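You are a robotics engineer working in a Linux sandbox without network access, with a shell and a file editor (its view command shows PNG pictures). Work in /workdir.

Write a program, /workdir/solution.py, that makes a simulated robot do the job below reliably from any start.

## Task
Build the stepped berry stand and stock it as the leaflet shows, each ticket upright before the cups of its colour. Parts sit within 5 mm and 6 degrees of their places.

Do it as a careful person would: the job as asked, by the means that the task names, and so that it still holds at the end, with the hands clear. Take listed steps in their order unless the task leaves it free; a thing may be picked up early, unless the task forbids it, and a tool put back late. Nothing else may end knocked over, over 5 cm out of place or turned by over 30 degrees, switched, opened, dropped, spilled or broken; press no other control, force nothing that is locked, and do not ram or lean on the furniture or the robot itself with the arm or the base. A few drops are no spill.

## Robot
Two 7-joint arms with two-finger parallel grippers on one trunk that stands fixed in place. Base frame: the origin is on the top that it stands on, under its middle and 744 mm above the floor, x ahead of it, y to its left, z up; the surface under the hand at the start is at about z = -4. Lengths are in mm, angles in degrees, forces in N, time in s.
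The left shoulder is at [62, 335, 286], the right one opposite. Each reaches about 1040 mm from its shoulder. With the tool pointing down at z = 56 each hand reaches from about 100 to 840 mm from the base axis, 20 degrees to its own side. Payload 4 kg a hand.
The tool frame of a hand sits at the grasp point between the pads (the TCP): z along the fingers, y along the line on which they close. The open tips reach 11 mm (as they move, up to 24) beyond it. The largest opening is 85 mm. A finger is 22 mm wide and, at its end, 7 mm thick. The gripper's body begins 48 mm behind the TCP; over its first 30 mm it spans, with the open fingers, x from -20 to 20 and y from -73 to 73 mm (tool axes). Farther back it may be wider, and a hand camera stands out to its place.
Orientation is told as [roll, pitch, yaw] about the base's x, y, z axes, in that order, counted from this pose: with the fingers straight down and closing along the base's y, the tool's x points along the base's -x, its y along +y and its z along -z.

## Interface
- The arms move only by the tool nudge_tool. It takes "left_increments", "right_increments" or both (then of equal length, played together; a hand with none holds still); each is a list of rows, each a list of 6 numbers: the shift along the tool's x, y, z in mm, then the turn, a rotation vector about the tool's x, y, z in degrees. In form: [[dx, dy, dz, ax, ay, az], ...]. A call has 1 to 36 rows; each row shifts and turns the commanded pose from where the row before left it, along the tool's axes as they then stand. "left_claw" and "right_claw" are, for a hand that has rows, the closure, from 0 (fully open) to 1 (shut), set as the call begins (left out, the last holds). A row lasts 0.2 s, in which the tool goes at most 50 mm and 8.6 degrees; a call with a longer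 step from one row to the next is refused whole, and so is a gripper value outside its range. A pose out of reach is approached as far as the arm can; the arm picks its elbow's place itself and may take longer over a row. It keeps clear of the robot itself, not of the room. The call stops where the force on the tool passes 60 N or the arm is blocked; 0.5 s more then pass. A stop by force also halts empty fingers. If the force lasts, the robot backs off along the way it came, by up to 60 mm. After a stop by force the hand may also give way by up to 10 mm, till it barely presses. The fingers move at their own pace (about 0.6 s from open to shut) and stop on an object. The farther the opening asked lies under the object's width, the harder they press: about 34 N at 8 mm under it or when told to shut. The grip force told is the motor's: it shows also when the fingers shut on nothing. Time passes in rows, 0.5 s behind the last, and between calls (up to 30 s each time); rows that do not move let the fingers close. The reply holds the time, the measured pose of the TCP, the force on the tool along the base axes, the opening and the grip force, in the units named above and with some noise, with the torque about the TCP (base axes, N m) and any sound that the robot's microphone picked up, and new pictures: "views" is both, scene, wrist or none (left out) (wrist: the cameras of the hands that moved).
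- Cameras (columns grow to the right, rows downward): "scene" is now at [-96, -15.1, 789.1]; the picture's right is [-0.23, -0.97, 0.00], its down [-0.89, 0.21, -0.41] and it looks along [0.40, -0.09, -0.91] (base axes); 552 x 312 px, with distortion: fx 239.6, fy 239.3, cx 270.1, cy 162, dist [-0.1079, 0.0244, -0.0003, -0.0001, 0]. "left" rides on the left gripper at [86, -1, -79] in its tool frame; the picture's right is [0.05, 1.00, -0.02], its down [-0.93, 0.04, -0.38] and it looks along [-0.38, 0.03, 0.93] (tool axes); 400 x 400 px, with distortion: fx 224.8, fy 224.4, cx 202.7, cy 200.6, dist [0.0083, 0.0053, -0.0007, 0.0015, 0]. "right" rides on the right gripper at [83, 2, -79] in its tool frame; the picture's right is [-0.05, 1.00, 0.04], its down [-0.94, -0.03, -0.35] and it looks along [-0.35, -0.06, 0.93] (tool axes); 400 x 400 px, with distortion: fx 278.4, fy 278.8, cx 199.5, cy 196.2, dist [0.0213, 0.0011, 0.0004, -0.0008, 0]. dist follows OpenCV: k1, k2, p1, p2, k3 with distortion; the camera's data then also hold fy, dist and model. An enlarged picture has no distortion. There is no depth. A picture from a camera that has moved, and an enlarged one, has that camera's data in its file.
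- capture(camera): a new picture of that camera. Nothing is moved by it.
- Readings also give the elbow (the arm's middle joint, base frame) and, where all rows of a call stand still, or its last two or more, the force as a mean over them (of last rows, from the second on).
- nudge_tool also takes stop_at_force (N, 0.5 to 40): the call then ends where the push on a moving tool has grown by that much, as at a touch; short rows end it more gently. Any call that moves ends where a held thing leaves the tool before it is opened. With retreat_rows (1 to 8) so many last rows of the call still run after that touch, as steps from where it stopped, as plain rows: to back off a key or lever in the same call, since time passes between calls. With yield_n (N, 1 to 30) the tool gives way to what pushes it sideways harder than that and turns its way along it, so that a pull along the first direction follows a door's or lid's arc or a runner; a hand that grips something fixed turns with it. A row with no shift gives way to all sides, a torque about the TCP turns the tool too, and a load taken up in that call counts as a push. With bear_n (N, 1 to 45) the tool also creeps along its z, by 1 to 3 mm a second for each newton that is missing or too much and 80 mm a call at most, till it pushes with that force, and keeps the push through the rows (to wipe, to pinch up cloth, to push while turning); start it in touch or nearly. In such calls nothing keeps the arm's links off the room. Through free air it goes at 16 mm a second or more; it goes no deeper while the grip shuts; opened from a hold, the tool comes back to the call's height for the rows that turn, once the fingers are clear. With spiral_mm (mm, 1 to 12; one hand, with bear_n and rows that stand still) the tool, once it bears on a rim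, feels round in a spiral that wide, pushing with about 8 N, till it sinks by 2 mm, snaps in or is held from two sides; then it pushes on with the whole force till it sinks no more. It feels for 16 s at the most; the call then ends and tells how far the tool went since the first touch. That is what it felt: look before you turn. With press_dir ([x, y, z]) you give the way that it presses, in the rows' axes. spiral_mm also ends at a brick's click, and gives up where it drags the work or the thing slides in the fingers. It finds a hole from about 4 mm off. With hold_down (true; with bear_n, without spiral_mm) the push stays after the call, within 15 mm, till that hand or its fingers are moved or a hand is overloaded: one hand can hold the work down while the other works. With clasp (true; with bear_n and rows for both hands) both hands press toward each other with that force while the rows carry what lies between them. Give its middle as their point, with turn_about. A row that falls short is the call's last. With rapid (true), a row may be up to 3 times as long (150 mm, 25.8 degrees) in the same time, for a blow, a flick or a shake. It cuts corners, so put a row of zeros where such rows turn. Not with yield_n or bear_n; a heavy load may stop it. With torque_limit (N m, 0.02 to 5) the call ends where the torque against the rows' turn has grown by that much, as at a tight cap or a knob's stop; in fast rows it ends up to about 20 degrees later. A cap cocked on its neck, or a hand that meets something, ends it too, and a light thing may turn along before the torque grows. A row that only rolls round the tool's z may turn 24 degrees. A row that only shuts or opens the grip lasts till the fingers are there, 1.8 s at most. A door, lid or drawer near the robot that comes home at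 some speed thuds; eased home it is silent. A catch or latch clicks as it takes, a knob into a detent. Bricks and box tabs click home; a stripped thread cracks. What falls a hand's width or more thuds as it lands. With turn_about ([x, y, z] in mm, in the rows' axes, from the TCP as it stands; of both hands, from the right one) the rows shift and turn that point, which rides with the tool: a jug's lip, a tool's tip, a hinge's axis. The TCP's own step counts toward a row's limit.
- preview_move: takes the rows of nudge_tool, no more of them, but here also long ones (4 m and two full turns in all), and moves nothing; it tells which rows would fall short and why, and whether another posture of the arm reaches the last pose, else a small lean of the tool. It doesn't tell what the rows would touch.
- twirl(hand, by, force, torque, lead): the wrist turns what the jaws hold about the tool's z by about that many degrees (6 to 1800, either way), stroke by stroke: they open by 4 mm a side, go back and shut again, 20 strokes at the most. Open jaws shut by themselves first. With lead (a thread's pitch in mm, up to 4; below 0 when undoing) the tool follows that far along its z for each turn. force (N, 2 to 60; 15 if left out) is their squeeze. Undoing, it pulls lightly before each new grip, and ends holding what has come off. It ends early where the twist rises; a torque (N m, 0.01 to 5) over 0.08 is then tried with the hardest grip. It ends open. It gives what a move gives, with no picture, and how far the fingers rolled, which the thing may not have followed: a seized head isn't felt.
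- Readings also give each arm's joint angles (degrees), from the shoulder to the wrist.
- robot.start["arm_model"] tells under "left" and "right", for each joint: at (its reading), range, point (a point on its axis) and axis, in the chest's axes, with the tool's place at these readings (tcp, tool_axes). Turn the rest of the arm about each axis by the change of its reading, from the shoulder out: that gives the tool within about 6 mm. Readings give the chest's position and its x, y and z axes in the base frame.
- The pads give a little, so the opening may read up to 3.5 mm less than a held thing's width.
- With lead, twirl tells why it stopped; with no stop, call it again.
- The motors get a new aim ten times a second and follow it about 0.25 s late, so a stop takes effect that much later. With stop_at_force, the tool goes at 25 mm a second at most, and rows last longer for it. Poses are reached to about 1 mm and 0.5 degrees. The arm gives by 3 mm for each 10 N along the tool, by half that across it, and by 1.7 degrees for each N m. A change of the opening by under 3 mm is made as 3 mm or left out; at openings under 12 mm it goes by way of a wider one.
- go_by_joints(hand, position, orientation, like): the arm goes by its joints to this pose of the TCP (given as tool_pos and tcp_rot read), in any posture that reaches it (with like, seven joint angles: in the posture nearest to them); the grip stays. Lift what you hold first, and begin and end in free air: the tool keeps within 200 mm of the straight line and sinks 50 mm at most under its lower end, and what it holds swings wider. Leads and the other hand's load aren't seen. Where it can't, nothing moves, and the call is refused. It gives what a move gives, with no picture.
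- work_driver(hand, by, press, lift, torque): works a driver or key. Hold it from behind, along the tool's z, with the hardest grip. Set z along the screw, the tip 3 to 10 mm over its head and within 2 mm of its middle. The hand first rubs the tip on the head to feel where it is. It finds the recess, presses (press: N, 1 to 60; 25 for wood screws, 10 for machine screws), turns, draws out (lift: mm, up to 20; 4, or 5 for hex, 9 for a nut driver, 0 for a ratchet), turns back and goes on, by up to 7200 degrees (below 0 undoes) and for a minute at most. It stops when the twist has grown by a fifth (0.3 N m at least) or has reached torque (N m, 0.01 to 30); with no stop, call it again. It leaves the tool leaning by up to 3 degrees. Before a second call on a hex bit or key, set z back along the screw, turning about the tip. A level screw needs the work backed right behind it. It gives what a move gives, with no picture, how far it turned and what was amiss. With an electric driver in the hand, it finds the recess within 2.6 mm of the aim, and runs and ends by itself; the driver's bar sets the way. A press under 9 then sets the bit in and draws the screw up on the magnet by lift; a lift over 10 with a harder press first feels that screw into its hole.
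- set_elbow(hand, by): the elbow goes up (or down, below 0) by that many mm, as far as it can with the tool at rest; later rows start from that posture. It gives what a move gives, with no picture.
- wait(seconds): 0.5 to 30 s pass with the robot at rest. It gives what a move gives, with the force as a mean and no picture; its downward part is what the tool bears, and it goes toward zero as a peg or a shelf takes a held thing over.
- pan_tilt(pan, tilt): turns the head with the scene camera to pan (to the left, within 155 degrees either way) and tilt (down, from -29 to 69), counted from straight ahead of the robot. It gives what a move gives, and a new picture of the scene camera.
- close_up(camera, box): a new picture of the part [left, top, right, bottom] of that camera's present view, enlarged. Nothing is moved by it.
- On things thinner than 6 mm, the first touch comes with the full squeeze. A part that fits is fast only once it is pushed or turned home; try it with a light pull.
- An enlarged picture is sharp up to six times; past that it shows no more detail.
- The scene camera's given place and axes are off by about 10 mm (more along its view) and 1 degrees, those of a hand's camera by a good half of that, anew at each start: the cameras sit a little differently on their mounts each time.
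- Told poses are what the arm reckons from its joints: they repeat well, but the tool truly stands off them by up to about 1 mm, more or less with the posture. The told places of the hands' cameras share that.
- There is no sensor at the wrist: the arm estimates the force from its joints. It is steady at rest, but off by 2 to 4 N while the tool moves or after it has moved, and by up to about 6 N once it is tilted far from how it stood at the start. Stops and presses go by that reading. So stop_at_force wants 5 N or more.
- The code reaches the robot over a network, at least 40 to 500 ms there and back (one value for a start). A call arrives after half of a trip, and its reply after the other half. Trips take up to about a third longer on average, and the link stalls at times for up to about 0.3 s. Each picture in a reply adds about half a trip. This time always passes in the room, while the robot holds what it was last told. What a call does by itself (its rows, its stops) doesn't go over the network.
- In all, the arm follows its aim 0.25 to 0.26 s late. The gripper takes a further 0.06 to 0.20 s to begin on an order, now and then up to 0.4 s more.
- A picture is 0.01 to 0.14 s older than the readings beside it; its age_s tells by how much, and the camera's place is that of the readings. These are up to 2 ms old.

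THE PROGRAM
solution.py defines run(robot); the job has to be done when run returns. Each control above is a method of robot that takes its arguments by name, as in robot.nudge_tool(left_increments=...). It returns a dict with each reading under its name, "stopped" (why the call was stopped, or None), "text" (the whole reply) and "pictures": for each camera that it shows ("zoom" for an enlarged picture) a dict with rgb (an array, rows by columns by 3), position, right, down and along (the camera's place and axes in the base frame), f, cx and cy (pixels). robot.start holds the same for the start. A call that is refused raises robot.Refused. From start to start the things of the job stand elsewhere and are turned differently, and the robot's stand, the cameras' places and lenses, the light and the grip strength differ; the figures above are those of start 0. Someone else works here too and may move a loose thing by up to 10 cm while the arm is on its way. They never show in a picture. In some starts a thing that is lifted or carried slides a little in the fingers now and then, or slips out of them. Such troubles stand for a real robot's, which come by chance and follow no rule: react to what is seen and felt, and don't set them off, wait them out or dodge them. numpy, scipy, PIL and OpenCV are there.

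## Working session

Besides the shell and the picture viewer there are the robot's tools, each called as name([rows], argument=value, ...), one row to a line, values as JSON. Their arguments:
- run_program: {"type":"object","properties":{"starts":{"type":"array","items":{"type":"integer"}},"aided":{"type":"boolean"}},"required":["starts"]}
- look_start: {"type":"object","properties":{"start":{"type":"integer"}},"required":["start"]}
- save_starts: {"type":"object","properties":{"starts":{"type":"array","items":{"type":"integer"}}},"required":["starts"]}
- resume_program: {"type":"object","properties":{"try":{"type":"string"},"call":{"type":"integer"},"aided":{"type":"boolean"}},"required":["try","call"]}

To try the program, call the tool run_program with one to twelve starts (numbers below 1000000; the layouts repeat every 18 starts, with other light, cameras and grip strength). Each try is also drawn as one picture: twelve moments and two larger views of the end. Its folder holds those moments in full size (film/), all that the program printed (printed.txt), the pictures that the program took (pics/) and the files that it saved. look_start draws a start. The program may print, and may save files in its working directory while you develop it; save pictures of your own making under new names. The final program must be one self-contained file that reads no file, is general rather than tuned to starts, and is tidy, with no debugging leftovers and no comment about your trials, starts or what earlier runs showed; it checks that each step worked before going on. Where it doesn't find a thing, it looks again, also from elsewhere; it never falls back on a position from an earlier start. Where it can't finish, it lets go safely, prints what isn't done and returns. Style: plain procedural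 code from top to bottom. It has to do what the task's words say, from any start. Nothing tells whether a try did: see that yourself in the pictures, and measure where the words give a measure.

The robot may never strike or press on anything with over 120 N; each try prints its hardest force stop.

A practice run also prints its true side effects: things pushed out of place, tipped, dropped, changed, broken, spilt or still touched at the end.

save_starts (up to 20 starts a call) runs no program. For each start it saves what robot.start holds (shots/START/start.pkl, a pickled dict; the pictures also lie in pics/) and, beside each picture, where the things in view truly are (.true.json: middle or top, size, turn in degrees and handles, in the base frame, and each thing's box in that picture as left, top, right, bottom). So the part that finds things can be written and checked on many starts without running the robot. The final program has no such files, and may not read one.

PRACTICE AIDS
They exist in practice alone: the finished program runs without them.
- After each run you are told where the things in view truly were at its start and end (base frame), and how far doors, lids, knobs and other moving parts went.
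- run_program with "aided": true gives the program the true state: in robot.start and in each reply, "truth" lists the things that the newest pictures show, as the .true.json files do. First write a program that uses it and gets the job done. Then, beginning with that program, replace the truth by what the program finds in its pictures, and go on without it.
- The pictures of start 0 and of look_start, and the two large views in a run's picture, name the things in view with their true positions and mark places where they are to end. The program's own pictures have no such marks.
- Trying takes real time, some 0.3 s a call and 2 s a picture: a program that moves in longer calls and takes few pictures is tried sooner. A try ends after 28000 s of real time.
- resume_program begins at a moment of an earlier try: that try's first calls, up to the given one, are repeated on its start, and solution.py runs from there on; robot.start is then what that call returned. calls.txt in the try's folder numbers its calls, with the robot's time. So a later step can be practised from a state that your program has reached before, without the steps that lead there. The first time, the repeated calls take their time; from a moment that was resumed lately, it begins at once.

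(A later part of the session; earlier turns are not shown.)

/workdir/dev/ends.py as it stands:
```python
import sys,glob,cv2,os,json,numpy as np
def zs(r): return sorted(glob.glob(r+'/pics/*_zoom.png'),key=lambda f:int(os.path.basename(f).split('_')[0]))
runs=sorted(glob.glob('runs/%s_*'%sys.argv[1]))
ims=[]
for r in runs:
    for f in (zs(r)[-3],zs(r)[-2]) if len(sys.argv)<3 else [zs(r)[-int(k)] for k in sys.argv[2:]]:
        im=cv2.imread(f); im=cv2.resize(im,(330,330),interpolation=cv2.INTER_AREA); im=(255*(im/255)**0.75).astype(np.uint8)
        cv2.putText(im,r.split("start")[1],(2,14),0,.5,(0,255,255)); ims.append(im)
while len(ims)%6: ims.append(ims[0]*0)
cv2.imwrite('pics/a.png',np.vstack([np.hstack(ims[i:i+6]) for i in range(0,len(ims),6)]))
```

run_program(starts=[72001,72004,72006,72007,72008,72010,72011,72012,72014,72015,72016,72017], aided=false)

```text
start 72001: the program ran to its end; ended at 1727 s after 1133 calls; force stops 0; side effects: none; picture: runs/082_start72001/film.png
truly, at the start (base frame, mm): grooved plinth middle [323.0, -140.0, 7.0], turned 13.0 degrees; stepped side middle [459.0, 112.0, 51.0], turned 94.0 degrees; stepped side middle [506.0, 116.0, 51.0], turned 94.0 degrees; cup tread middle [131.0, 145.0, -3.0], turned -84.0 degrees; cup tread middle [270.0, 125.0, -3.0], turned -66.0 degrees; cup tread middle [366.0, 202.0, -3.0], turned -78.0 degrees; cranberry cup middle [541.0, -188.0, 22.0], turned 81.0 degrees; cranberry cup middle [433.0, -444.0, 22.0], turned 171.0 degrees; cranberry cup middle [228.0, -596.0, 22.0], turned -173.0 degrees; cranberry ticket middle [536.0, -380.0, 14.0], turned -85.0 degrees; blueberry cup middle [272.0, -333.0, 22.0], turned 169.0 degrees; blueberry cup middle [320.0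, -533.0, 22.0], turned -99.0 degrees; blueberry cup middle [625.0, -427.0, 22.0], turned 10.0 degrees; blueberry ticket middle [530.0, -310.0, 14.0], turned 95.0 degrees; gooseberry cup middle [442.0, -379.0, 22.0], turned -29.0 degrees; gooseberry cup middle [282.0, -401.0, 22.0], turned 88.0 degrees
truly, at the end (base frame, mm): grooved plinth middle [323.0, -140.0, 7.0], turned 13.0 degrees; stepped side middle [435.0, -104.0, 51.0], turned 103.0 degrees; stepped side middle [207.0, -156.0, 51.0], turned 103.0 degrees; cup tread middle [307.0, -69.0, 96.0], turned -167.0 degrees; cup tread middle [320.0, -130.0, 66.0], turned -167.0 degrees; cup tread middle [335.0, -191.0, 36.0], turned 13.0 degrees; cranberry cup middle [267.0, -206.0, 65.0], turned 43.0 degrees; cranberry cup middle [253.0, -146.0, 95.0], turned -35.0 degrees; cranberry cup middle [240.0, -85.0, 125.0], turned -119.0 degrees; cranberry ticket middle [278.0, -257.0, 31.0], turned -167.0 degrees; blueberry cup middle [307.0, -69.0, 125.0], turned -123.0 degrees; blueberry cup middle [334.0, -190.0, 65.0], turned -116.0 degrees; blueberry cup middle [321.0, -130.0, 95.0], turned 25.0 degrees; blueberry ticket middle [347.0, -241.0, 31.0], turned 13.0 degrees; gooseberry cup middle [402.0, -174.0, 65.0], turned -68.0 degrees; gooseberry cup middle [388.0, -115.0, 95.0], turned 58.0 degrees
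The stand is built and stocked.

start 72004: the program ran to its end; ended at 1586 s after 1042 calls; force stops 0; side effects: none; picture: runs/082_start72004/film.png
truly, at the start (base frame, mm): grooved plinth middle [350.0, -39.0, 9.0], turned -80.0 degrees; stepped side middle [487.0, 298.0, 57.0], turned 81.0 degrees; stepped side middle [538.0, 290.0, 57.0], turned 81.0 degrees; cup tread middle [72.0, 213.0, -2.0], turned -178.0 degrees; cup tread middle [304.0, 300.0, -2.0], turned -89.0 degrees; cup tread middle [382.0, 334.0, -2.0], turned -88.0 degrees; cranberry cup middle [360.0, -263.0, 26.0], turned 150.0 degrees; cranberry cup middle [428.0, -342.0, 26.0], turned -64.0 degrees; cranberry cup middle [331.0, -486.0, 26.0], turned 69.0 degrees; cranberry ticket middle [509.0, -314.0, 16.0], turned -83.0 degrees; blueberry cup middle [448.0, -472.0, 26.0], turned -64.0 degrees; blueberry cup middle [122.0, -191.0, 26.0], turned -145.0 degrees; blueberry cup middle [566.0, -248.0, 26.0], turned -153.0 degrees; blueberry ticket middle [499.0, -237.0, 17.0], turned -83.0 degrees; gooseberry cup middle [111.0, 14.0, 26.0], turned -54.0 degrees; gooseberry cup middle [330.0, -375.0, 26.0], turned -143.0 degrees
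truly, at the end (base frame, mm): grooved plinth middle [350.0, -39.0, 9.0], turned -80.0 degrees; stepped side middle [383.0, -165.0, 57.0], turned 10.0 degrees; stepped side middle [340.0, 91.0, 57.0], turned 9.0 degrees; cup tread middle [429.0, -25.0, 108.0], turned -81.0 degrees; cup tread middle [294.0, -48.0, 41.0], turned -81.0 degrees; cup tread middle [362.0, -36.0, 75.0], turned -81.0 degrees; cranberry cup middle [282.0, 28.0, 73.0], turned -60.0 degrees; cranberry cup middle [348.0, 40.0, 107.0], turned -35.0 degrees; cranberry cup middle [416.0, 51.0, 140.0], turned 77.0 degrees; cranberry ticket middle [224.0, 19.0, 35.0], turned -80.0 degrees; blueberry cup middle [429.0, -25.0, 140.0], turned 6.0 degrees; blueberry cup middle [294.0, -48.0, 73.0], turned 89.0 degrees; blueberry cup middle [361.0, -36.0, 107.0], turned -38.0 degrees; blueberry ticket middle [237.0, -57.0, 35.0], turned 99.0 degrees; gooseberry cup middle [307.0, -125.0, 73.0], turned 170.0 degrees; gooseberry cup middle [374.0, -111.0, 107.0], turned -24.0 degrees
Trying again: the tread is not where it was.
The stand is built and stocked.

start 72006: the program ran to its end; ended at 1821 s after 1035 calls; force stops 0; side effects: none; picture: runs/082_start72006/film.png
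truly, at the start (base frame, mm): grooved plinth middle [263.0, 53.0, 14.0], turned -94.0 degrees; stepped side middle [441.0, 205.0, 59.0], turned 88.0 degrees; stepped side middle [490.0, 204.0, 59.0], turned 88.0 degrees; cup tread middle [171.0, 457.0, 3.0], turned 90.0 degrees; cup tread middle [294.0, 359.0, 3.0], turned -89.0 degrees; cup tread middle [391.0, 361.0, 3.0], turned -99.0 degrees; cranberry cup middle [194.0, -277.0, 29.0], turned -80.0 degrees; cranberry cup middle [339.0, -446.0, 29.0], turned 23.0 degrees; cranberry cup middle [559.0, -266.0, 29.0], turned 162.0 degrees; cranberry ticket middle [406.0, -256.0, 20.0], turned -93.0 degrees; blueberry cup middle [226.0, -165.0, 29.0], turned -106.0 degrees; blueberry cup middle [-10.0, -194.0, 29.0], turned 32.0 degrees; blueberry cup middle [430.0, -64.0, 29.0], turned -80.0 degrees; blueberry ticket middle [410.0, -184.0, 21.0], turned -93.0 degrees; gooseberry cup middle [342.0, -383.0, 29.0], turned 162.0 degrees; gooseberry cup middle [101.0, -166.0, 29.0], turned 80.0 degrees
truly, at the end (base frame, mm): grooved plinth middle [264.0, 53.0, 14.0], turned -94.0 degrees; stepped side middle [283.0, 173.0, 59.0], turned -4.0 degrees; stepped side middle [266.0, -69.0, 59.0], turned -4.0 degrees; cup tread middle [338.0, 48.0, 106.0], turned -94.0 degrees; cup tread middle [275.0, 53.0, 75.0], turned -94.0 degrees; cup tread middle [210.0, 57.0, 44.0], turned 86.0 degrees; cranberry cup middle [344.0, 120.0, 136.0], turned -161.0 degrees; cranberry cup middle [279.0, 124.0, 105.0], turned -31.0 degrees; cranberry cup middle [216.0, 128.0, 73.0], turned -111.0 degrees; cranberry ticket middle [161.0, 133.0, 38.0], turned 86.0 degrees; blueberry cup middle [212.0, 56.0, 73.0], turned 141.0 degrees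; blueberry cup middle [338.0, 49.0, 136.0], turned -52.0 degrees; blueberry cup middle [275.0, 53.0, 105.0], turned 103.0 degrees; blueberry ticket middle [156.0, 60.0, 38.0], turned 86.0 degrees; gooseberry cup middle [270.0, -19.0, 105.0], turned -51.0 degrees; gooseberry cup middle [205.0, -16.0, 73.0], turned -51.0 degrees
Trying again: the red cup is not where it was.
Trying again: the green ticket slipped out.
The stand is built and stocked.

start 72007: the program ran to its end; ended at 1519 s after 1003 calls; force stops 0; side effects: none; picture: runs/082_start72007/film.png
truly, at the start (base frame, mm): grooved plinth middle [368.0, -36.0, 8.0], turned -97.0 degrees; stepped side middle [560.0, 278.0, 58.0], turned 63.0 degrees; stepped side middle [608.0, 254.0, 58.0], turned 63.0 degrees; cup tread middle [201.0, 293.0, -3.0], turned 81.0 degrees; cup tread middle [319.0, 358.0, -3.0], turned -102.0 degrees; cup tread middle [445.0, 294.0, -3.0], turned -105.0 degrees; cranberry cup middle [177.0, -87.0, 26.0], turned 75.0 degrees; cranberry cup middle [353.0, -294.0, 26.0], turned -91.0 degrees; cranberry cup middle [265.0, -329.0, 26.0], turned 169.0 degrees; cranberry ticket middle [439.0, -354.0, 16.0], turned -98.0 degrees; blueberry cup middle [531.0, -306.0, 26.0], turned 112.0 degrees; blueberry cup middle [609.0, -430.0, 26.0], turned 5.0 degrees; blueberry cup middle [174.0, -217.0, 26.0], turned 99.0 degrees; blueberry ticket middle [427.0, -433.0, 16.0], turned 82.0 degrees; gooseberry cup middle [147.0, 110.0, 26.0], turned -50.0 degrees; gooseberry cup middle [154.0, -368.0, 26.0], turned 163.0 degrees
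truly, at the end (base frame, mm): grooved plinth middle [368.0, -36.0, 8.0], turned -97.0 degrees; stepped side middle [364.0, -170.0, 58.0], turned -7.0 degrees; stepped side middle [397.0, 94.0, 58.0], turned -7.0 degrees; cup tread middle [451.0, -47.0, 110.0], turned 83.0 degrees; cup tread middle [381.0, -37.0, 76.0], turned -97.0 degrees; cup tread middle [310.0, -29.0, 41.0], turned 83.0 degrees; cranberry cup middle [391.0, 42.0, 109.0], turned 59.0 degrees; cranberry cup middle [320.0, 50.0, 74.0], turned 52.0 degrees; cranberry cup middle [460.0, 32.0, 143.0], turned -148.0 degrees; cranberry ticket middle [262.0, 58.0, 35.0], turned -97.0 degrees; blueberry cup middle [380.0, -38.0, 109.0], turned -176.0 degrees; blueberry cup middle [451.0, -47.0, 143.0], turned -34.0 degrees; blueberry cup middle [310.0, -30.0, 74.0], turned -28.0 degrees; blueberry ticket middle [251.0, -21.0, 35.0], turned 83.0 degrees; gooseberry cup middle [299.0, -109.0, 74.0], turned -137.0 degrees; gooseberry cup middle [441.0, -125.0, 143.0], turned -114.0 degrees
The stand is built and stocked.

start 72008: the program ran to its end; ended at 2170 s after 1443 calls; force stops 0; side effects: none; picture: runs/082_start72008/film.png
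truly, at the start (base frame, mm): grooved plinth middle [396.0, 38.0, 14.0], turned -21.0 degrees; stepped side middle [576.0, 355.0, 56.0], turned 73.0 degrees; stepped side middle [620.0, 342.0, 56.0], turned 73.0 degrees; cup tread middle [207.0, 398.0, 4.0], turned -121.0 degrees; cup tread middle [373.0, 366.0, 4.0], turned -96.0 degrees; cup tread middle [474.0, 421.0, 4.0], turned -109.0 degrees; cranberry cup middle [166.0, -338.0, 28.0], turned -75.0 degrees; cranberry cup middle [576.0, -322.0, 28.0], turned -45.0 degrees; cranberry cup middle [375.0, -246.0, 28.0], turned -57.0 degrees; cranberry ticket middle [446.0, -271.0, 20.0], turned -96.0 degrees; blueberry cup middle [111.0, 93.0, 28.0], turned -148.0 degrees; blueberry cup middle [341.0, -196.0, 28.0], turned -163.0 degrees; blueberry cup middle [297.0, -364.0, 28.0], turned -156.0 degrees; blueberry ticket middle [439.0, -339.0, 20.0], turned 84.0 degrees; gooseberry cup middle [209.0, 136.0, 28.0], turned -40.0 degrees; gooseberry cup middle [255.0, -217.0, 28.0], turned 61.0 degrees
truly, at the end (base frame, mm): grooved plinth middle [397.0, 38.0, 14.0], turned -21.0 degrees; stepped side middle [508.0, 7.0, 56.0], turned 69.0 degrees; stepped side middle [293.0, 88.0, 56.0], turned 69.0 degrees; cup tread middle [422.0, 104.0, 101.0], turned 159.0 degrees; cup tread middle [401.0, 48.0, 71.0], turned 159.0 degrees; cup tread middle [379.0, -10.0, 42.0], turned 160.0 degrees; cranberry cup middle [336.0, 73.0, 100.0], turned -173.0 degrees; cranberry cup middle [359.0, 129.0, 129.0], turned -114.0 degrees; cranberry cup middle [316.0, 15.0, 70.0], turned -108.0 degrees; cranberry ticket middle [297.0, -33.0, 37.0], turned -21.0 degrees; blueberry cup middle [422.0, 104.0, 129.0], turned -115.0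 degrees; blueberry cup middle [379.0, -9.0, 70.0], turned 117.0 degrees; blueberry cup middle [401.0, 48.0, 100.0], turned 82.0 degrees; blueberry ticket middle [362.0, -57.0, 37.0], turned 159.0 degrees; gooseberry cup middle [487.0, 80.0, 129.0], turned 30.0 degrees; gooseberry cup middle [443.0, -33.0, 70.0], turned -9.0 degrees
Trying again: the tread is not where it was.
Trying again: the tread is not where it was.
Trying again: the tread is not where it was.
Trying again: the tread is not where it was.
Trying again: the tread is not where it was.
The stand is built and stocked.

start 72010: the program ran to its end; ended at 1476 s after 932 calls; force stops 0; side effects: none; picture: runs/082_start72010/film.png
truly, at the start (base frame, mm): grooved plinth middle [374.0, -105.0, 16.0], turned -78.0 degrees; stepped side middle [456.0, 248.0, 64.0], turned 101.0 degrees; stepped side middle [507.0, 258.0, 64.0], turned 101.0 degrees; cup tread middle [115.0, 92.0, 5.0], turned 121.0 degrees; cup tread middle [234.0, 224.0, 5.0], turned -82.0 degrees; cup tread middle [367.0, 239.0, 5.0], turned -68.0 degrees; cranberry cup middle [451.0, -568.0, 33.0], turned -15.0 degrees; cranberry cup middle [518.0, -462.0, 33.0], turned 169.0 degrees; cranberry cup middle [606.0, -226.0, 33.0], turned 162.0 degrees; cranberry ticket middle [589.0, -383.0, 23.0], turned -79.0 degrees; blueberry cup middle [195.0, -328.0, 33.0], turned 38.0 degrees; blueberry cup middle [171.0, -253.0, 33.0], turned 73.0 degrees; blueberry cup middle [350.0, -455.0, 33.0], turned -50.0 degrees; blueberry ticket middle [574.0, -308.0, 23.0], turned 101.0 degrees; gooseberry cup middle [370.0, -334.0, 33.0], turned 168.0 degrees; gooseberry cup middle [481.0, -286.0, 33.0], turned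 135.0 degrees
truly, at the end (base frame, mm): grooved plinth middle [374.0, -105.0, 16.0], turned -78.0 degrees; stepped side middle [412.0, -228.0, 64.0], turned 12.0 degrees; stepped side middle [359.0, 22.0, 64.0], turned 12.0 degrees; cup tread middle [452.0, -89.0, 114.0], turned 102.0 degrees; cup tread middle [318.0, -117.0, 48.0], turned -78.0 degrees; cup tread middle [384.0, -103.0, 81.0], turned -78.0 degrees; cranberry cup middle [369.0, -29.0, 112.0], turned -4.0 degrees; cranberry cup middle [303.0, -42.0, 79.0], turned -141.0 degrees; cranberry cup middle [436.0, -14.0, 145.0], turned -80.0 degrees; cranberry ticket middle [250.0, -54.0, 42.0], turned -78.0 degrees; blueberry cup middle [451.0, -90.0, 145.0], turned -80.0 degrees; blueberry cup middle [383.0, -104.0, 112.0], turned -113.0 degrees; blueberry cup middle [320.0, -117.0, 79.0], turned -35.0 degrees; blueberry ticket middle [265.0, -129.0, 42.0], turned 102.0 degrees; gooseberry cup middle [400.0, -178.0, 112.0], turned -85.0 degrees; gooseberry cup middle [468.0, -164.0, 145.0], turned 146.0 degrees
The stand is built and stocked.

start 72011: the program ran to its end; ended at 1446 s after 888 calls; force stops 0; side effects: none; picture: runs/082_start72011/film.png
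truly, at the start (base frame, mm): grooved plinth middle [374.0, 52.0, 16.0], turned -93.0 degrees; stepped side middle [582.0, 306.0, 60.0], turned 59.0 degrees; stepped side middle [623.0, 281.0, 60.0], turned 59.0 degrees; cup tread middle [236.0, 362.0, 6.0], turned -109.0 degrees; cup tread middle [388.0, 347.0, 6.0], turned -100.0 degrees; cup tread middle [483.0, 353.0, 6.0], turned -98.0 degrees; cranberry cup middle [183.0, 77.0, 31.0], turned -113.0 degrees; cranberry cup middle [506.0, -227.0, 31.0], turned -33.0 degrees; cranberry cup middle [186.0, -325.0, 31.0], turned -126.0 degrees; cranberry ticket middle [430.0, -301.0, 23.0], turned -100.0 degrees; blueberry cup middle [267.0, -185.0, 31.0], turned -115.0 degrees; blueberry cup middle [560.0, -334.0, 31.0], turned 47.0 degrees; blueberry ticket middle [417.0, -372.0, 23.0], turned 80.0 degrees; gooseberry cup middle [128.0, -223.0, 31.0], turned 66.0 degrees; gooseberry cup middle [525.0, -67.0, 31.0], turned 157.0 degrees; gooseberry cup middle [260.0, -442.0, 31.0], turned -28.0 degrees
truly, at the end (base frame, mm): grooved plinth middle [374.0, 52.0, 16.0], turned -93.0 degrees; stepped side middle [392.0, 171.0, 60.0], turned -3.0 degrees; stepped side middle [378.0, -68.0, 60.0], turned -3.0 degrees; cup tread middle [448.0, 48.0, 107.0], turned -93.0 degrees; cup tread middle [385.0, 52.0, 76.0], turned -93.0 degrees; cup tread middle [321.0, 56.0, 46.0], turned 87.0 degrees; cranberry cup middle [388.0, 124.0, 106.0], turned -156.0 degrees; cranberry cup middle [325.0, 127.0, 75.0], turned 76.0 degrees; cranberry cup middle [452.0, 119.0, 137.0], turned -157.0 degrees; cranberry ticket middle [272.0, 129.0, 40.0], turned 87.0 degrees; blueberry cup middle [320.0, 56.0, 75.0], turned 110.0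 degrees; blueberry cup middle [385.0, 52.0, 106.0], turned 32.0 degrees; blueberry cup middle [448.0, 47.0, 137.0], turned 4.0 degrees; blueberry ticket middle [268.0, 58.0, 40.0], turned -93.0 degrees; gooseberry cup middle [317.0, -16.0, 75.0], turned -105.0 degrees; gooseberry cup middle [444.0, -23.0, 137.0], turned 34.0 degrees
The stand is built and stocked.

start 72012: the program ran to its end; ended at 1831 s after 1215 calls; force stops 0; side effects: none; picture: runs/082_start72012/film.png
truly, at the start (base frame, mm): grooved plinth middle [335.0, 50.0, 10.0], turned -105.0 degrees; stepped side middle [551.0, 316.0, 56.0], turned 84.0 degrees; stepped side middle [600.0, 311.0, 56.0], turned 84.0 degrees; cup tread middle [177.0, 515.0, 0.0], turned -128.0 degrees; cup tread middle [379.0, 365.0, 0.0], turned -93.0 degrees; cup tread middle [483.0, 355.0, 0.0], turned -102.0 degrees; cranberry cup middle [333.0, -142.0, 26.0], turned -136.0 degrees; cranberry cup middle [258.0, -155.0, 26.0], turned -162.0 degrees; cranberry cup middle [309.0, -238.0, 26.0], turned -119.0 degrees; cranberry ticket middle [405.0, -269.0, 17.0], turned -102.0 degrees; blueberry cup middle [287.0, -390.0, 26.0], turned 159.0 degrees; blueberry cup middle [484.0, -136.0, 26.0], turned 129.0 degrees; blueberry cup middle [517.0, -69.0, 26.0], turned -51.0 degrees; blueberry ticket middle [389.0, -341.0, 17.0], turned 78.0 degrees; gooseberry cup middle [169.0, -248.0, 26.0], turned -176.0 degrees; gooseberry cup middle [105.0, -21.0, 26.0], turned 151.0 degrees
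truly, at the end (base frame, mm): grooved plinth middle [335.0, 49.0, 10.0], turned -105.0 degrees; stepped side middle [314.0, -72.0, 56.0], turned -15.0 degrees; stepped side middle [377.0, 165.0, 56.0], turned -15.0 degrees; cup tread middle [345.0, 46.0, 72.0], turned 75.0 degrees; cup tread middle [282.0, 63.0, 41.0], turned -105.0 degrees; cup tread middle [409.0, 29.0, 104.0], turned 75.0 degrees; cranberry cup middle [363.0, 117.0, 103.0], turned -60.0 degrees; cranberry cup middle [300.0, 133.0, 71.0], turned -164.0 degrees; cranberry cup middle [427.0, 100.0, 134.0], turned -162.0 degrees; cranberry ticket middle [249.0, 147.0, 35.0], turned 75.0 degrees; blueberry cup middle [409.0, 30.0, 134.0], turned -85.0 degrees; blueberry cup middle [281.0, 63.0, 71.0], turned -63.0 degrees; blueberry cup middle [344.0, 46.0, 103.0], turned 84.0 degrees; blueberry ticket middle [231.0, 78.0, 35.0], turned -105.0 degrees; gooseberry cup middle [327.0, -25.0, 103.0], turned 40.0 degrees; gooseberry cup middle [264.0, -7.0, 71.0], turned 10.0 degrees
The stand is built and stocked.

start 72014: the program ran to its end; ended at 1806 s after 1260 calls; force stops 0; side effects: none; picture: runs/082_start72014/film.png
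truly, at the start (base frame, mm): grooved plinth middle [227.0, 125.0, 17.0], turned -5.0 degrees; stepped side middle [559.0, 425.0, 62.0], turned 76.0 degrees; stepped side middle [607.0, 413.0, 62.0], turned 76.0 degrees; cup tread middle [141.0, 432.0, 6.0], turned 2.0 degrees; cup tread middle [340.0, 443.0, 6.0], turned -98.0 degrees; cup tread middle [435.0, 375.0, 6.0], turned -105.0 degrees; cranberry cup middle [506.0, -23.0, 32.0], turned -2.0 degrees; cranberry cup middle [319.0, -313.0, 32.0], turned 157.0 degrees; cranberry cup middle [175.0, -92.0, 32.0], turned 164.0 degrees; cranberry ticket middle [427.0, -236.0, 23.0], turned -96.0 degrees; blueberry cup middle [410.0, 116.0, 32.0], turned 100.0 degrees; blueberry cup middle [184.0, -386.0, 32.0], turned -71.0 degrees; blueberry cup middle [415.0, -51.0, 32.0], turned 146.0 degrees; blueberry ticket middle [435.0, -163.0, 23.0], turned 84.0 degrees; gooseberry cup middle [261.0, -132.0, 32.0], turned 6.0 degrees; gooseberry cup middle [399.0, -423.0, 32.0], turned -131.0 degrees
truly, at the end (base frame, mm): grooved plinth middle [227.0, 124.0, 17.0], turned -5.0 degrees; stepped side middle [349.0, 124.0, 62.0], turned 85.0 degrees; stepped side middle [107.0, 145.0, 62.0], turned 85.0 degrees; cup tread middle [233.0, 199.0, 109.0], turned -5.0 degrees; cup tread middle [229.0, 135.0, 78.0], turned 175.0 degrees; cup tread middle [222.0, 70.0, 47.0], turned 175.0 degrees; cranberry cup middle [156.0, 140.0, 108.0], turned 13.0 degrees; cranberry cup middle [161.0, 204.0, 139.0], turned -179.0 degrees; cranberry cup middle [150.0, 75.0, 77.0], turned 133.0 degrees; cranberry ticket middle [147.0, 23.0, 41.0], turned -5.0 degrees; blueberry cup middle [228.0, 135.0, 108.0], turned 38.0 degrees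; blueberry cup middle [234.0, 197.0, 139.0], turned -138.0 degrees; blueberry cup middle [222.0, 70.0, 77.0], turned 51.0 degrees; blueberry ticket middle [219.0, 17.0, 41.0], turned -5.0 degrees; gooseberry cup middle [295.0, 63.0, 77.0], turned -12.0 degrees; gooseberry cup middle [306.0, 192.0, 139.0], turned 162.0 degrees
Trying again: the green cup is not where it was.
The stand is built and stocked.

start 72015: the program ran to its end; ended at 1997 s after 1327 calls; force stops 0; side effects: none; picture: runs/082_start72015/film.png
truly, at the start (base frame, mm): grooved plinth middle [346.0, -192.0, 13.0], turned -89.0 degrees; stepped side middle [474.0, 135.0, 62.0], turned 92.0 degrees; stepped side middle [528.0, 137.0, 62.0], turned 92.0 degrees; cup tread middle [146.0, -17.0, 1.0], turned -108.0 degrees; cup tread middle [305.0, 157.0, 1.0], turned -89.0 degrees; cup tread middle [402.0, 154.0, 1.0], turned 90.0 degrees; cranberry cup middle [655.0, -603.0, 30.0], turned 153.0 degrees; cranberry cup middle [142.0, -213.0, 30.0], turned 13.0 degrees; cranberry cup middle [355.0, -397.0, 30.0], turned -104.0 degrees; cranberry ticket middle [476.0, -502.0, 20.0], turned -90.0 degrees; blueberry cup middle [345.0, -668.0, 30.0], turned -108.0 degrees; blueberry cup middle [254.0, -447.0, 30.0], turned 9.0 degrees; blueberry ticket middle [476.0, -422.0, 20.0], turned 90.0 degrees; gooseberry cup middle [156.0, -641.0, 30.0], turned 27.0 degrees; gooseberry cup middle [550.0, -336.0, 30.0], turned -43.0 degrees; gooseberry cup middle [325.0, -522.0, 30.0], turned -164.0 degrees
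truly, at the end (base frame, mm): grooved plinth middle [346.0, -192.0, 13.0], turned -89.0 degrees; stepped side middle [360.0, -326.0, 62.0], turned 1.0 degrees; stepped side middle [357.0, -58.0, 62.0], turned 1.0 degrees; cup tread middle [359.0, -192.0, 80.0], turned -89.0 degrees; cup tread middle [287.0, -192.0, 46.0], turned -89.0 degrees; cup tread middle [430.0, -191.0, 115.0], turned 90.0 degrees; cranberry cup middle [429.0, -112.0, 148.0], turned -162.0 degrees; cranberry cup middle [285.0, -113.0, 79.0], turned -137.0 degrees; cranberry cup middle [358.0, -113.0, 113.0], turned -32.0 degrees; cranberry ticket middle [228.0, -113.0, 39.0], turned -90.0 degrees; blueberry cup middle [430.0, -192.0, 148.0], turned 113.0 degrees; blueberry cup middle [287.0, -192.0, 79.0], turned 157.0 degrees; blueberry cup middle [359.0, -191.0, 113.0], turned 20.0 degrees; blueberry ticket middle [229.0, -194.0, 40.0], turned -89.0 degrees; gooseberry cup middle [430.0, -271.0, 148.0], turned 21.0 degrees; gooseberry cup middle [288.0, -273.0, 79.0], turned 33.0 degrees
Trying again: the fingers did not get hold of the red cup.
The stand is built and stocked.

start 72016: the program ran to its end; ended at 1839 s after 998 calls; force stops 0; side effects: none; picture: runs/082_start72016/film.png
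truly, at the start (base frame, mm): grooved plinth middle [370.0, -90.0, 14.0], turned -98.0 degrees; stepped side middle [480.0, 193.0, 58.0], turned 73.0 degrees; stepped side middle [526.0, 179.0, 58.0], turned 73.0 degrees; cup tread middle [166.0, 105.0, 3.0], turned -83.0 degrees; cup tread middle [248.0, 241.0, 3.0], turned -95.0 degrees; cup tread middle [345.0, 262.0, 3.0], turned -94.0 degrees; cranberry cup middle [639.0, -342.0, 29.0], turned -46.0 degrees; cranberry cup middle [370.0, -373.0, 29.0], turned 46.0 degrees; cranberry cup middle [125.0, -71.0, 29.0], turned 34.0 degrees; cranberry ticket middle [471.0, -375.0, 20.0], turned -89.0 degrees; blueberry cup middle [243.0, -541.0, 29.0], turned 126.0 degrees; blueberry cup middle [605.0, -419.0, 29.0], turned 111.0 degrees; blueberry cup middle [269.0, -303.0, 29.0], turned 172.0 degrees; blueberry ticket middle [472.0, -446.0, 20.0], turned -89.0 degrees; gooseberry cup middle [181.0, -295.0, 29.0], turned -164.0 degrees; gooseberry cup middle [250.0, -426.0, 29.0], turned -126.0 degrees
truly, at the end (base frame, mm): grooved plinth middle [370.0, -90.0, 14.0], turned -98.0 degrees; stepped side middle [365.0, -210.0, 58.0], turned -8.0 degrees; stepped side middle [398.0, 26.0, 58.0], turned -8.0 degrees; cup tread middle [444.0, -100.0, 104.0], turned -98.0 degrees; cup tread middle [381.0, -91.0, 74.0], turned -98.0 degrees; cup tread middle [319.0, -83.0, 43.0], turned -98.0 degrees; cranberry cup middle [454.0, -30.0, 134.0], turned 49.0 degrees; cranberry cup middle [327.0, -12.0, 72.0], turned -155.0 degrees; cranberry cup middle [391.0, -21.0, 103.0], turned 6.0 degrees; cranberry ticket middle [276.0, -6.0, 37.0], turned -98.0 degrees; blueberry cup middle [382.0, -92.0, 103.0], turned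 106.0 degrees; blueberry cup middle [444.0, -100.0, 134.0], turned -127.0 degrees; blueberry cup middle [319.0, -83.0, 72.0], turned -5.0 degrees; blueberry ticket middle [267.0, -77.0, 38.0], turned -98.0 degrees; gooseberry cup middle [309.0, -154.0, 72.0], turned 39.0 degrees; gooseberry cup middle [371.0, -162.0, 103.0], turned -13.0 degrees
The stand is built and stocked.

start 72017: the program ran to its end; ended at 1582 s after 1079 calls; force stops 0; side effects: none; picture: runs/082_start72017/film.png
truly, at the start (base frame, mm): grooved plinth middle [403.0, 43.0, 15.0], turned 174.0 degrees; stepped side middle [564.0, 348.0, 64.0], turned 91.0 degrees; stepped side middle [617.0, 349.0, 64.0], turned 91.0 degrees; cup tread middle [179.0, 373.0, 4.0], turned -96.0 degrees; cup tread middle [394.0, 390.0, 4.0], turned -107.0 degrees; cup tread middle [476.0, 358.0, 4.0], turned -102.0 degrees; cranberry cup middle [191.0, -391.0, 32.0], turned -169.0 degrees; cranberry cup middle [561.0, -329.0, 32.0], turned 24.0 degrees; cranberry cup middle [395.0, -466.0, 32.0], turned -22.0 degrees; cranberry ticket middle [423.0, -255.0, 22.0], turned -102.0 degrees; blueberry cup middle [286.0, -203.0, 32.0], turned 93.0 degrees; blueberry cup middle [182.0, -246.0, 32.0], turned 153.0 degrees; blueberry cup middle [269.0, -323.0, 32.0], turned 42.0 degrees; blueberry ticket middle [439.0, -178.0, 22.0], turned 78.0 degrees; gooseberry cup middle [103.0, 128.0, 32.0], turned -44.0 degrees; gooseberry cup middle [136.0, -166.0, 32.0], turned 90.0 degrees
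truly, at the end (base frame, mm): grooved plinth middle [403.0, 43.0, 15.0], turned 174.0 degrees; stepped side middle [271.0, 44.0, 64.0], turned -95.0 degrees; stepped side middle [533.0, 18.0, 64.0], turned -95.0 degrees; cup tread middle [395.0, -38.0, 115.0], turned -6.0 degrees; cup tread middle [402.0, 31.0, 81.0], turned 174.0 degrees; cup tread middle [409.0, 101.0, 47.0], turned 174.0 degrees; cranberry cup middle [487.0, 92.0, 80.0], turned -149.0 degrees; cranberry cup middle [473.0, -46.0, 148.0], turned 108.0 degrees; cranberry cup middle [480.0, 23.0, 114.0], turned 61.0 degrees; cranberry ticket middle [493.0, 150.0, 41.0], turned -6.0 degrees; blueberry cup middle [409.0, 100.0, 80.0], turned -170.0 degrees; blueberry cup middle [395.0, -38.0, 148.0], turned 169.0 degrees; blueberry cup middle [402.0, 32.0, 114.0], turned 60.0 degrees; blueberry ticket middle [414.0, 158.0, 41.0], turned 174.0 degrees; gooseberry cup middle [323.0, 40.0, 114.0], turned 37.0 degrees; gooseberry cup middle [317.0, -31.0, 148.0], turned 93.0 degrees
The stand is built and stocked.
```

```bash
cd /workdir && python3 dev/ends.py 082 2 && cat > /tmp/m3.py <<'EOF'
import re
src=open('/tmp/m2.py').read()
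D='''D={72001:"323 -140 7 13;435 -104 51 103;207 -156 51 103;307 -69 96 -167;320 -130 66 -167;335 -191 36 13;267 -206 65;253 -146 95;240 -85 125;278 -257 31 -167;307 -69 125;334 -190 65;321 -130 95;347 -241 31 13;402 -174 65;388 -115 95",
72004:"350 -39 9 -80;383 -165 57 10;340 91 57 9;429 -25 108 -81;294 -48 41 -81;362 -36 75 -81;282 28 73;348 40 107;416 51 140;224 19 35 -80;429 -25 140;294 -48 73;361 -36 107;237 -57 35 99;307 -125 73;374 -111 107",
72006:"264 53 14 -94;283 173 59 -4;266 -69 59 -4;338 48 106 -94;275 53 75 -94;210 57 44 86;344 120 136;279 124 105;216 128 73;161 133 38 86;212 56 73;338 49 136;275 53 105;156 60 38 86;270 -19 105;205 -16 73",
72007:"368 -36 8 -97;364 -170 58 -7;397 94 58 -7;451 -47 110 83;381 -37 76 -97;310 -29 41 83;391 42 109;320 50 74;460 32 143;262 58 35 -97;380 -38 109;451 -47 143;310 -30 74;251 -21 35 83;299 -109 74;441 -125 143",
72008:"397 38 14 -21;508 7 56 69;293 88 56 69;422 104 101 159;401 48 71 159;379 -10 42 160;336 73 100;359 129 129;316 15 70;297 -33 37 -21;422 104 129;379 -9 70;401 48 100;362 -57 37 159;487 80 129;443 -33 70",
72010:"374 -105 16 -78;412 -228 64 12;359 22 64 12;452 -89 114 102;318 -117 48 -78;384 -103 81 -78;369 -29 112;303 -42 79;436 -14 145;250 -54 42 -78;451 -90 145;383 -104 112;320 -117 79;265 -129 42 102;400 -178 112;468 -164 145",
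72011:"374 52 16 -93;392 171 60 -3;378 -68 60 -3;448 48 107 -93;385 52 76 -93;321 56 46 87;388 124 106;325 127 75;452 119 137;272 129 40 87;320 56 75;385 52 106;448 47 137;268 58 40 -93;317 -16 75;444 -23 137",
72012:"335 49 10 -105;314 -72 56 -15;377 165 56 -15;345 46 72 75;282 63 41 -105;409 29 104 75;363 117 103;300 133 71;427 100 134;249 147 35 75;409 30 134;281 63 71;344 46 103;231 78 35 -105;327 -25 103;264 -7 71",
72014:"227 124 17 -5;349 124 62 85;107 145 62 85;233 199 109 -5;229 135 78 175;222 70 47 175;156 140 108;161 204 139;150 75 77;147 23 41 -5;228 135 108;234 197 139;222 70 77;219 17 41 -5;295 63 77;306 192 139",
72015:"346 -192 13 -89;360 -326 62 1;357 -58 62 1;359 -192 80 -89;287 -192 46 -89;430 -191 115 90;429 -112 148;285 -113 79;358 -113 113;228 -113 39 -90;430 -192 148;287 -192 79;359 -191 113;229 -194 40 -89;430 -271 148;288 -273 79",
72016:"370 -90 14 -98;365 -210 58 -8;398 26 58 -8;444 -100 104 -98;381 -91 74 -98;319 -83 43 -98;454 -30 134;327 -12 72;391 -21 103;276 -6 37 -98;382 -92 103;444 -100 134;319 -83 72;267 -77 38 -98;309 -154 72;371 -162 103",
72017:"403 43 15 174;271 44 64 -95;533 18 64 -95;395 -38 115 -6;402 31 81 174;409 101 47 174;487 92 80;473 -46 148;480 23 114;493 150 41 -6;409 100 80;395 -38 148;402 32 114;414 158 41 174;323 40 114;317 -31 148"}
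'''
a=src.index('D={'); b=src.index('rows=')
exec(src[:a]+D+src[b:])
EOF
python3 /tmp/m3.py; cat runs/082_start72006/printed.txt runs/082_start72008/printed.txt
```

```text
72001 scale 0.949 worst 1.3 mm, 0 deg
72004 scale 1.054 worst 2.3 mm, 1 deg
72006 scale 0.985 worst 2.3 mm, 0 deg
72007 scale 1.080 worst 1.9 mm, 0 deg
72008 scale 0.932 worst 1.8 mm, 1 deg
72010 scale 1.037 worst 2.5 mm, 0 deg
72011 scale 0.972 worst 1.8 mm, 0 deg
72012 scale 0.995 worst 1.6 mm, 0 deg
72014 scale 0.986 worst 2.3 mm, 0 deg
72015 scale 1.088 worst 2.3 mm, 1 deg
72016 scale 0.967 worst 2.1 mm, 0 deg
72017 scale 1.069 worst 1.4 mm, 1 deg
Trying again: the red cup is not where it was.
Trying again: the green ticket slipped out.
The stand is built and stocked.
Trying again: the tread is not where it was.
Trying again: the tread is not where it was.
Trying again: the tread is not where it was.
Trying again: the tread is not where it was.
Trying again: the tread is not where it was.
The stand is built and stocked.
```

View /workdir/pics/a.png

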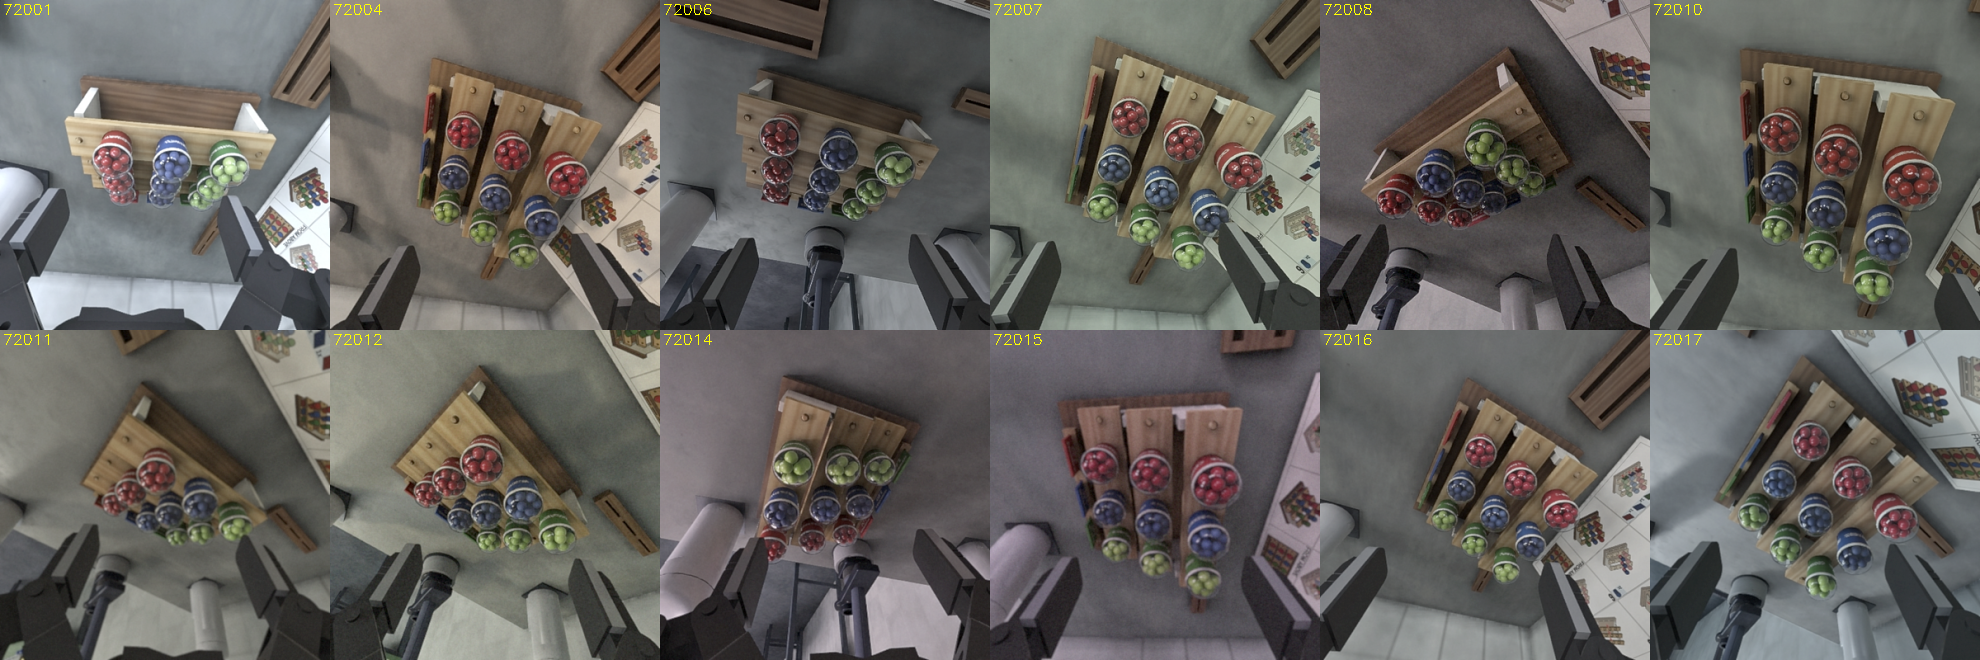

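```bash
cd /workdir && python3 dev/ends.py 082 1 && cp pics/a.png pics/b.png && python3 dev/ends.py 082 3 && python3 -c "
import cv2,numpy as np
cv2.imwrite('pics/c.png',np.vstack([cv2.imread('pics/b.png'),cv2.imread('pics/a.png')]))"; ls runs/082_start72008 runs/082_start72008/film; grep -n "not where it was" solution.py
```

```text
runs/082_start72008:
calls.txt
film
film.png
pics
printed.txt
solution.py

runs/082_start72008/film:
00_0s.png
01_64s.png
02_116s.png
03_209s.png
04_329s.png
05_507s.png
06_774s.png
07_953s.png
08_1175s.png
09_1450s.png
10_1785s.png
11_2170s.png
1681:        raise Trouble(f"the {thing.name} is not where it was")
```

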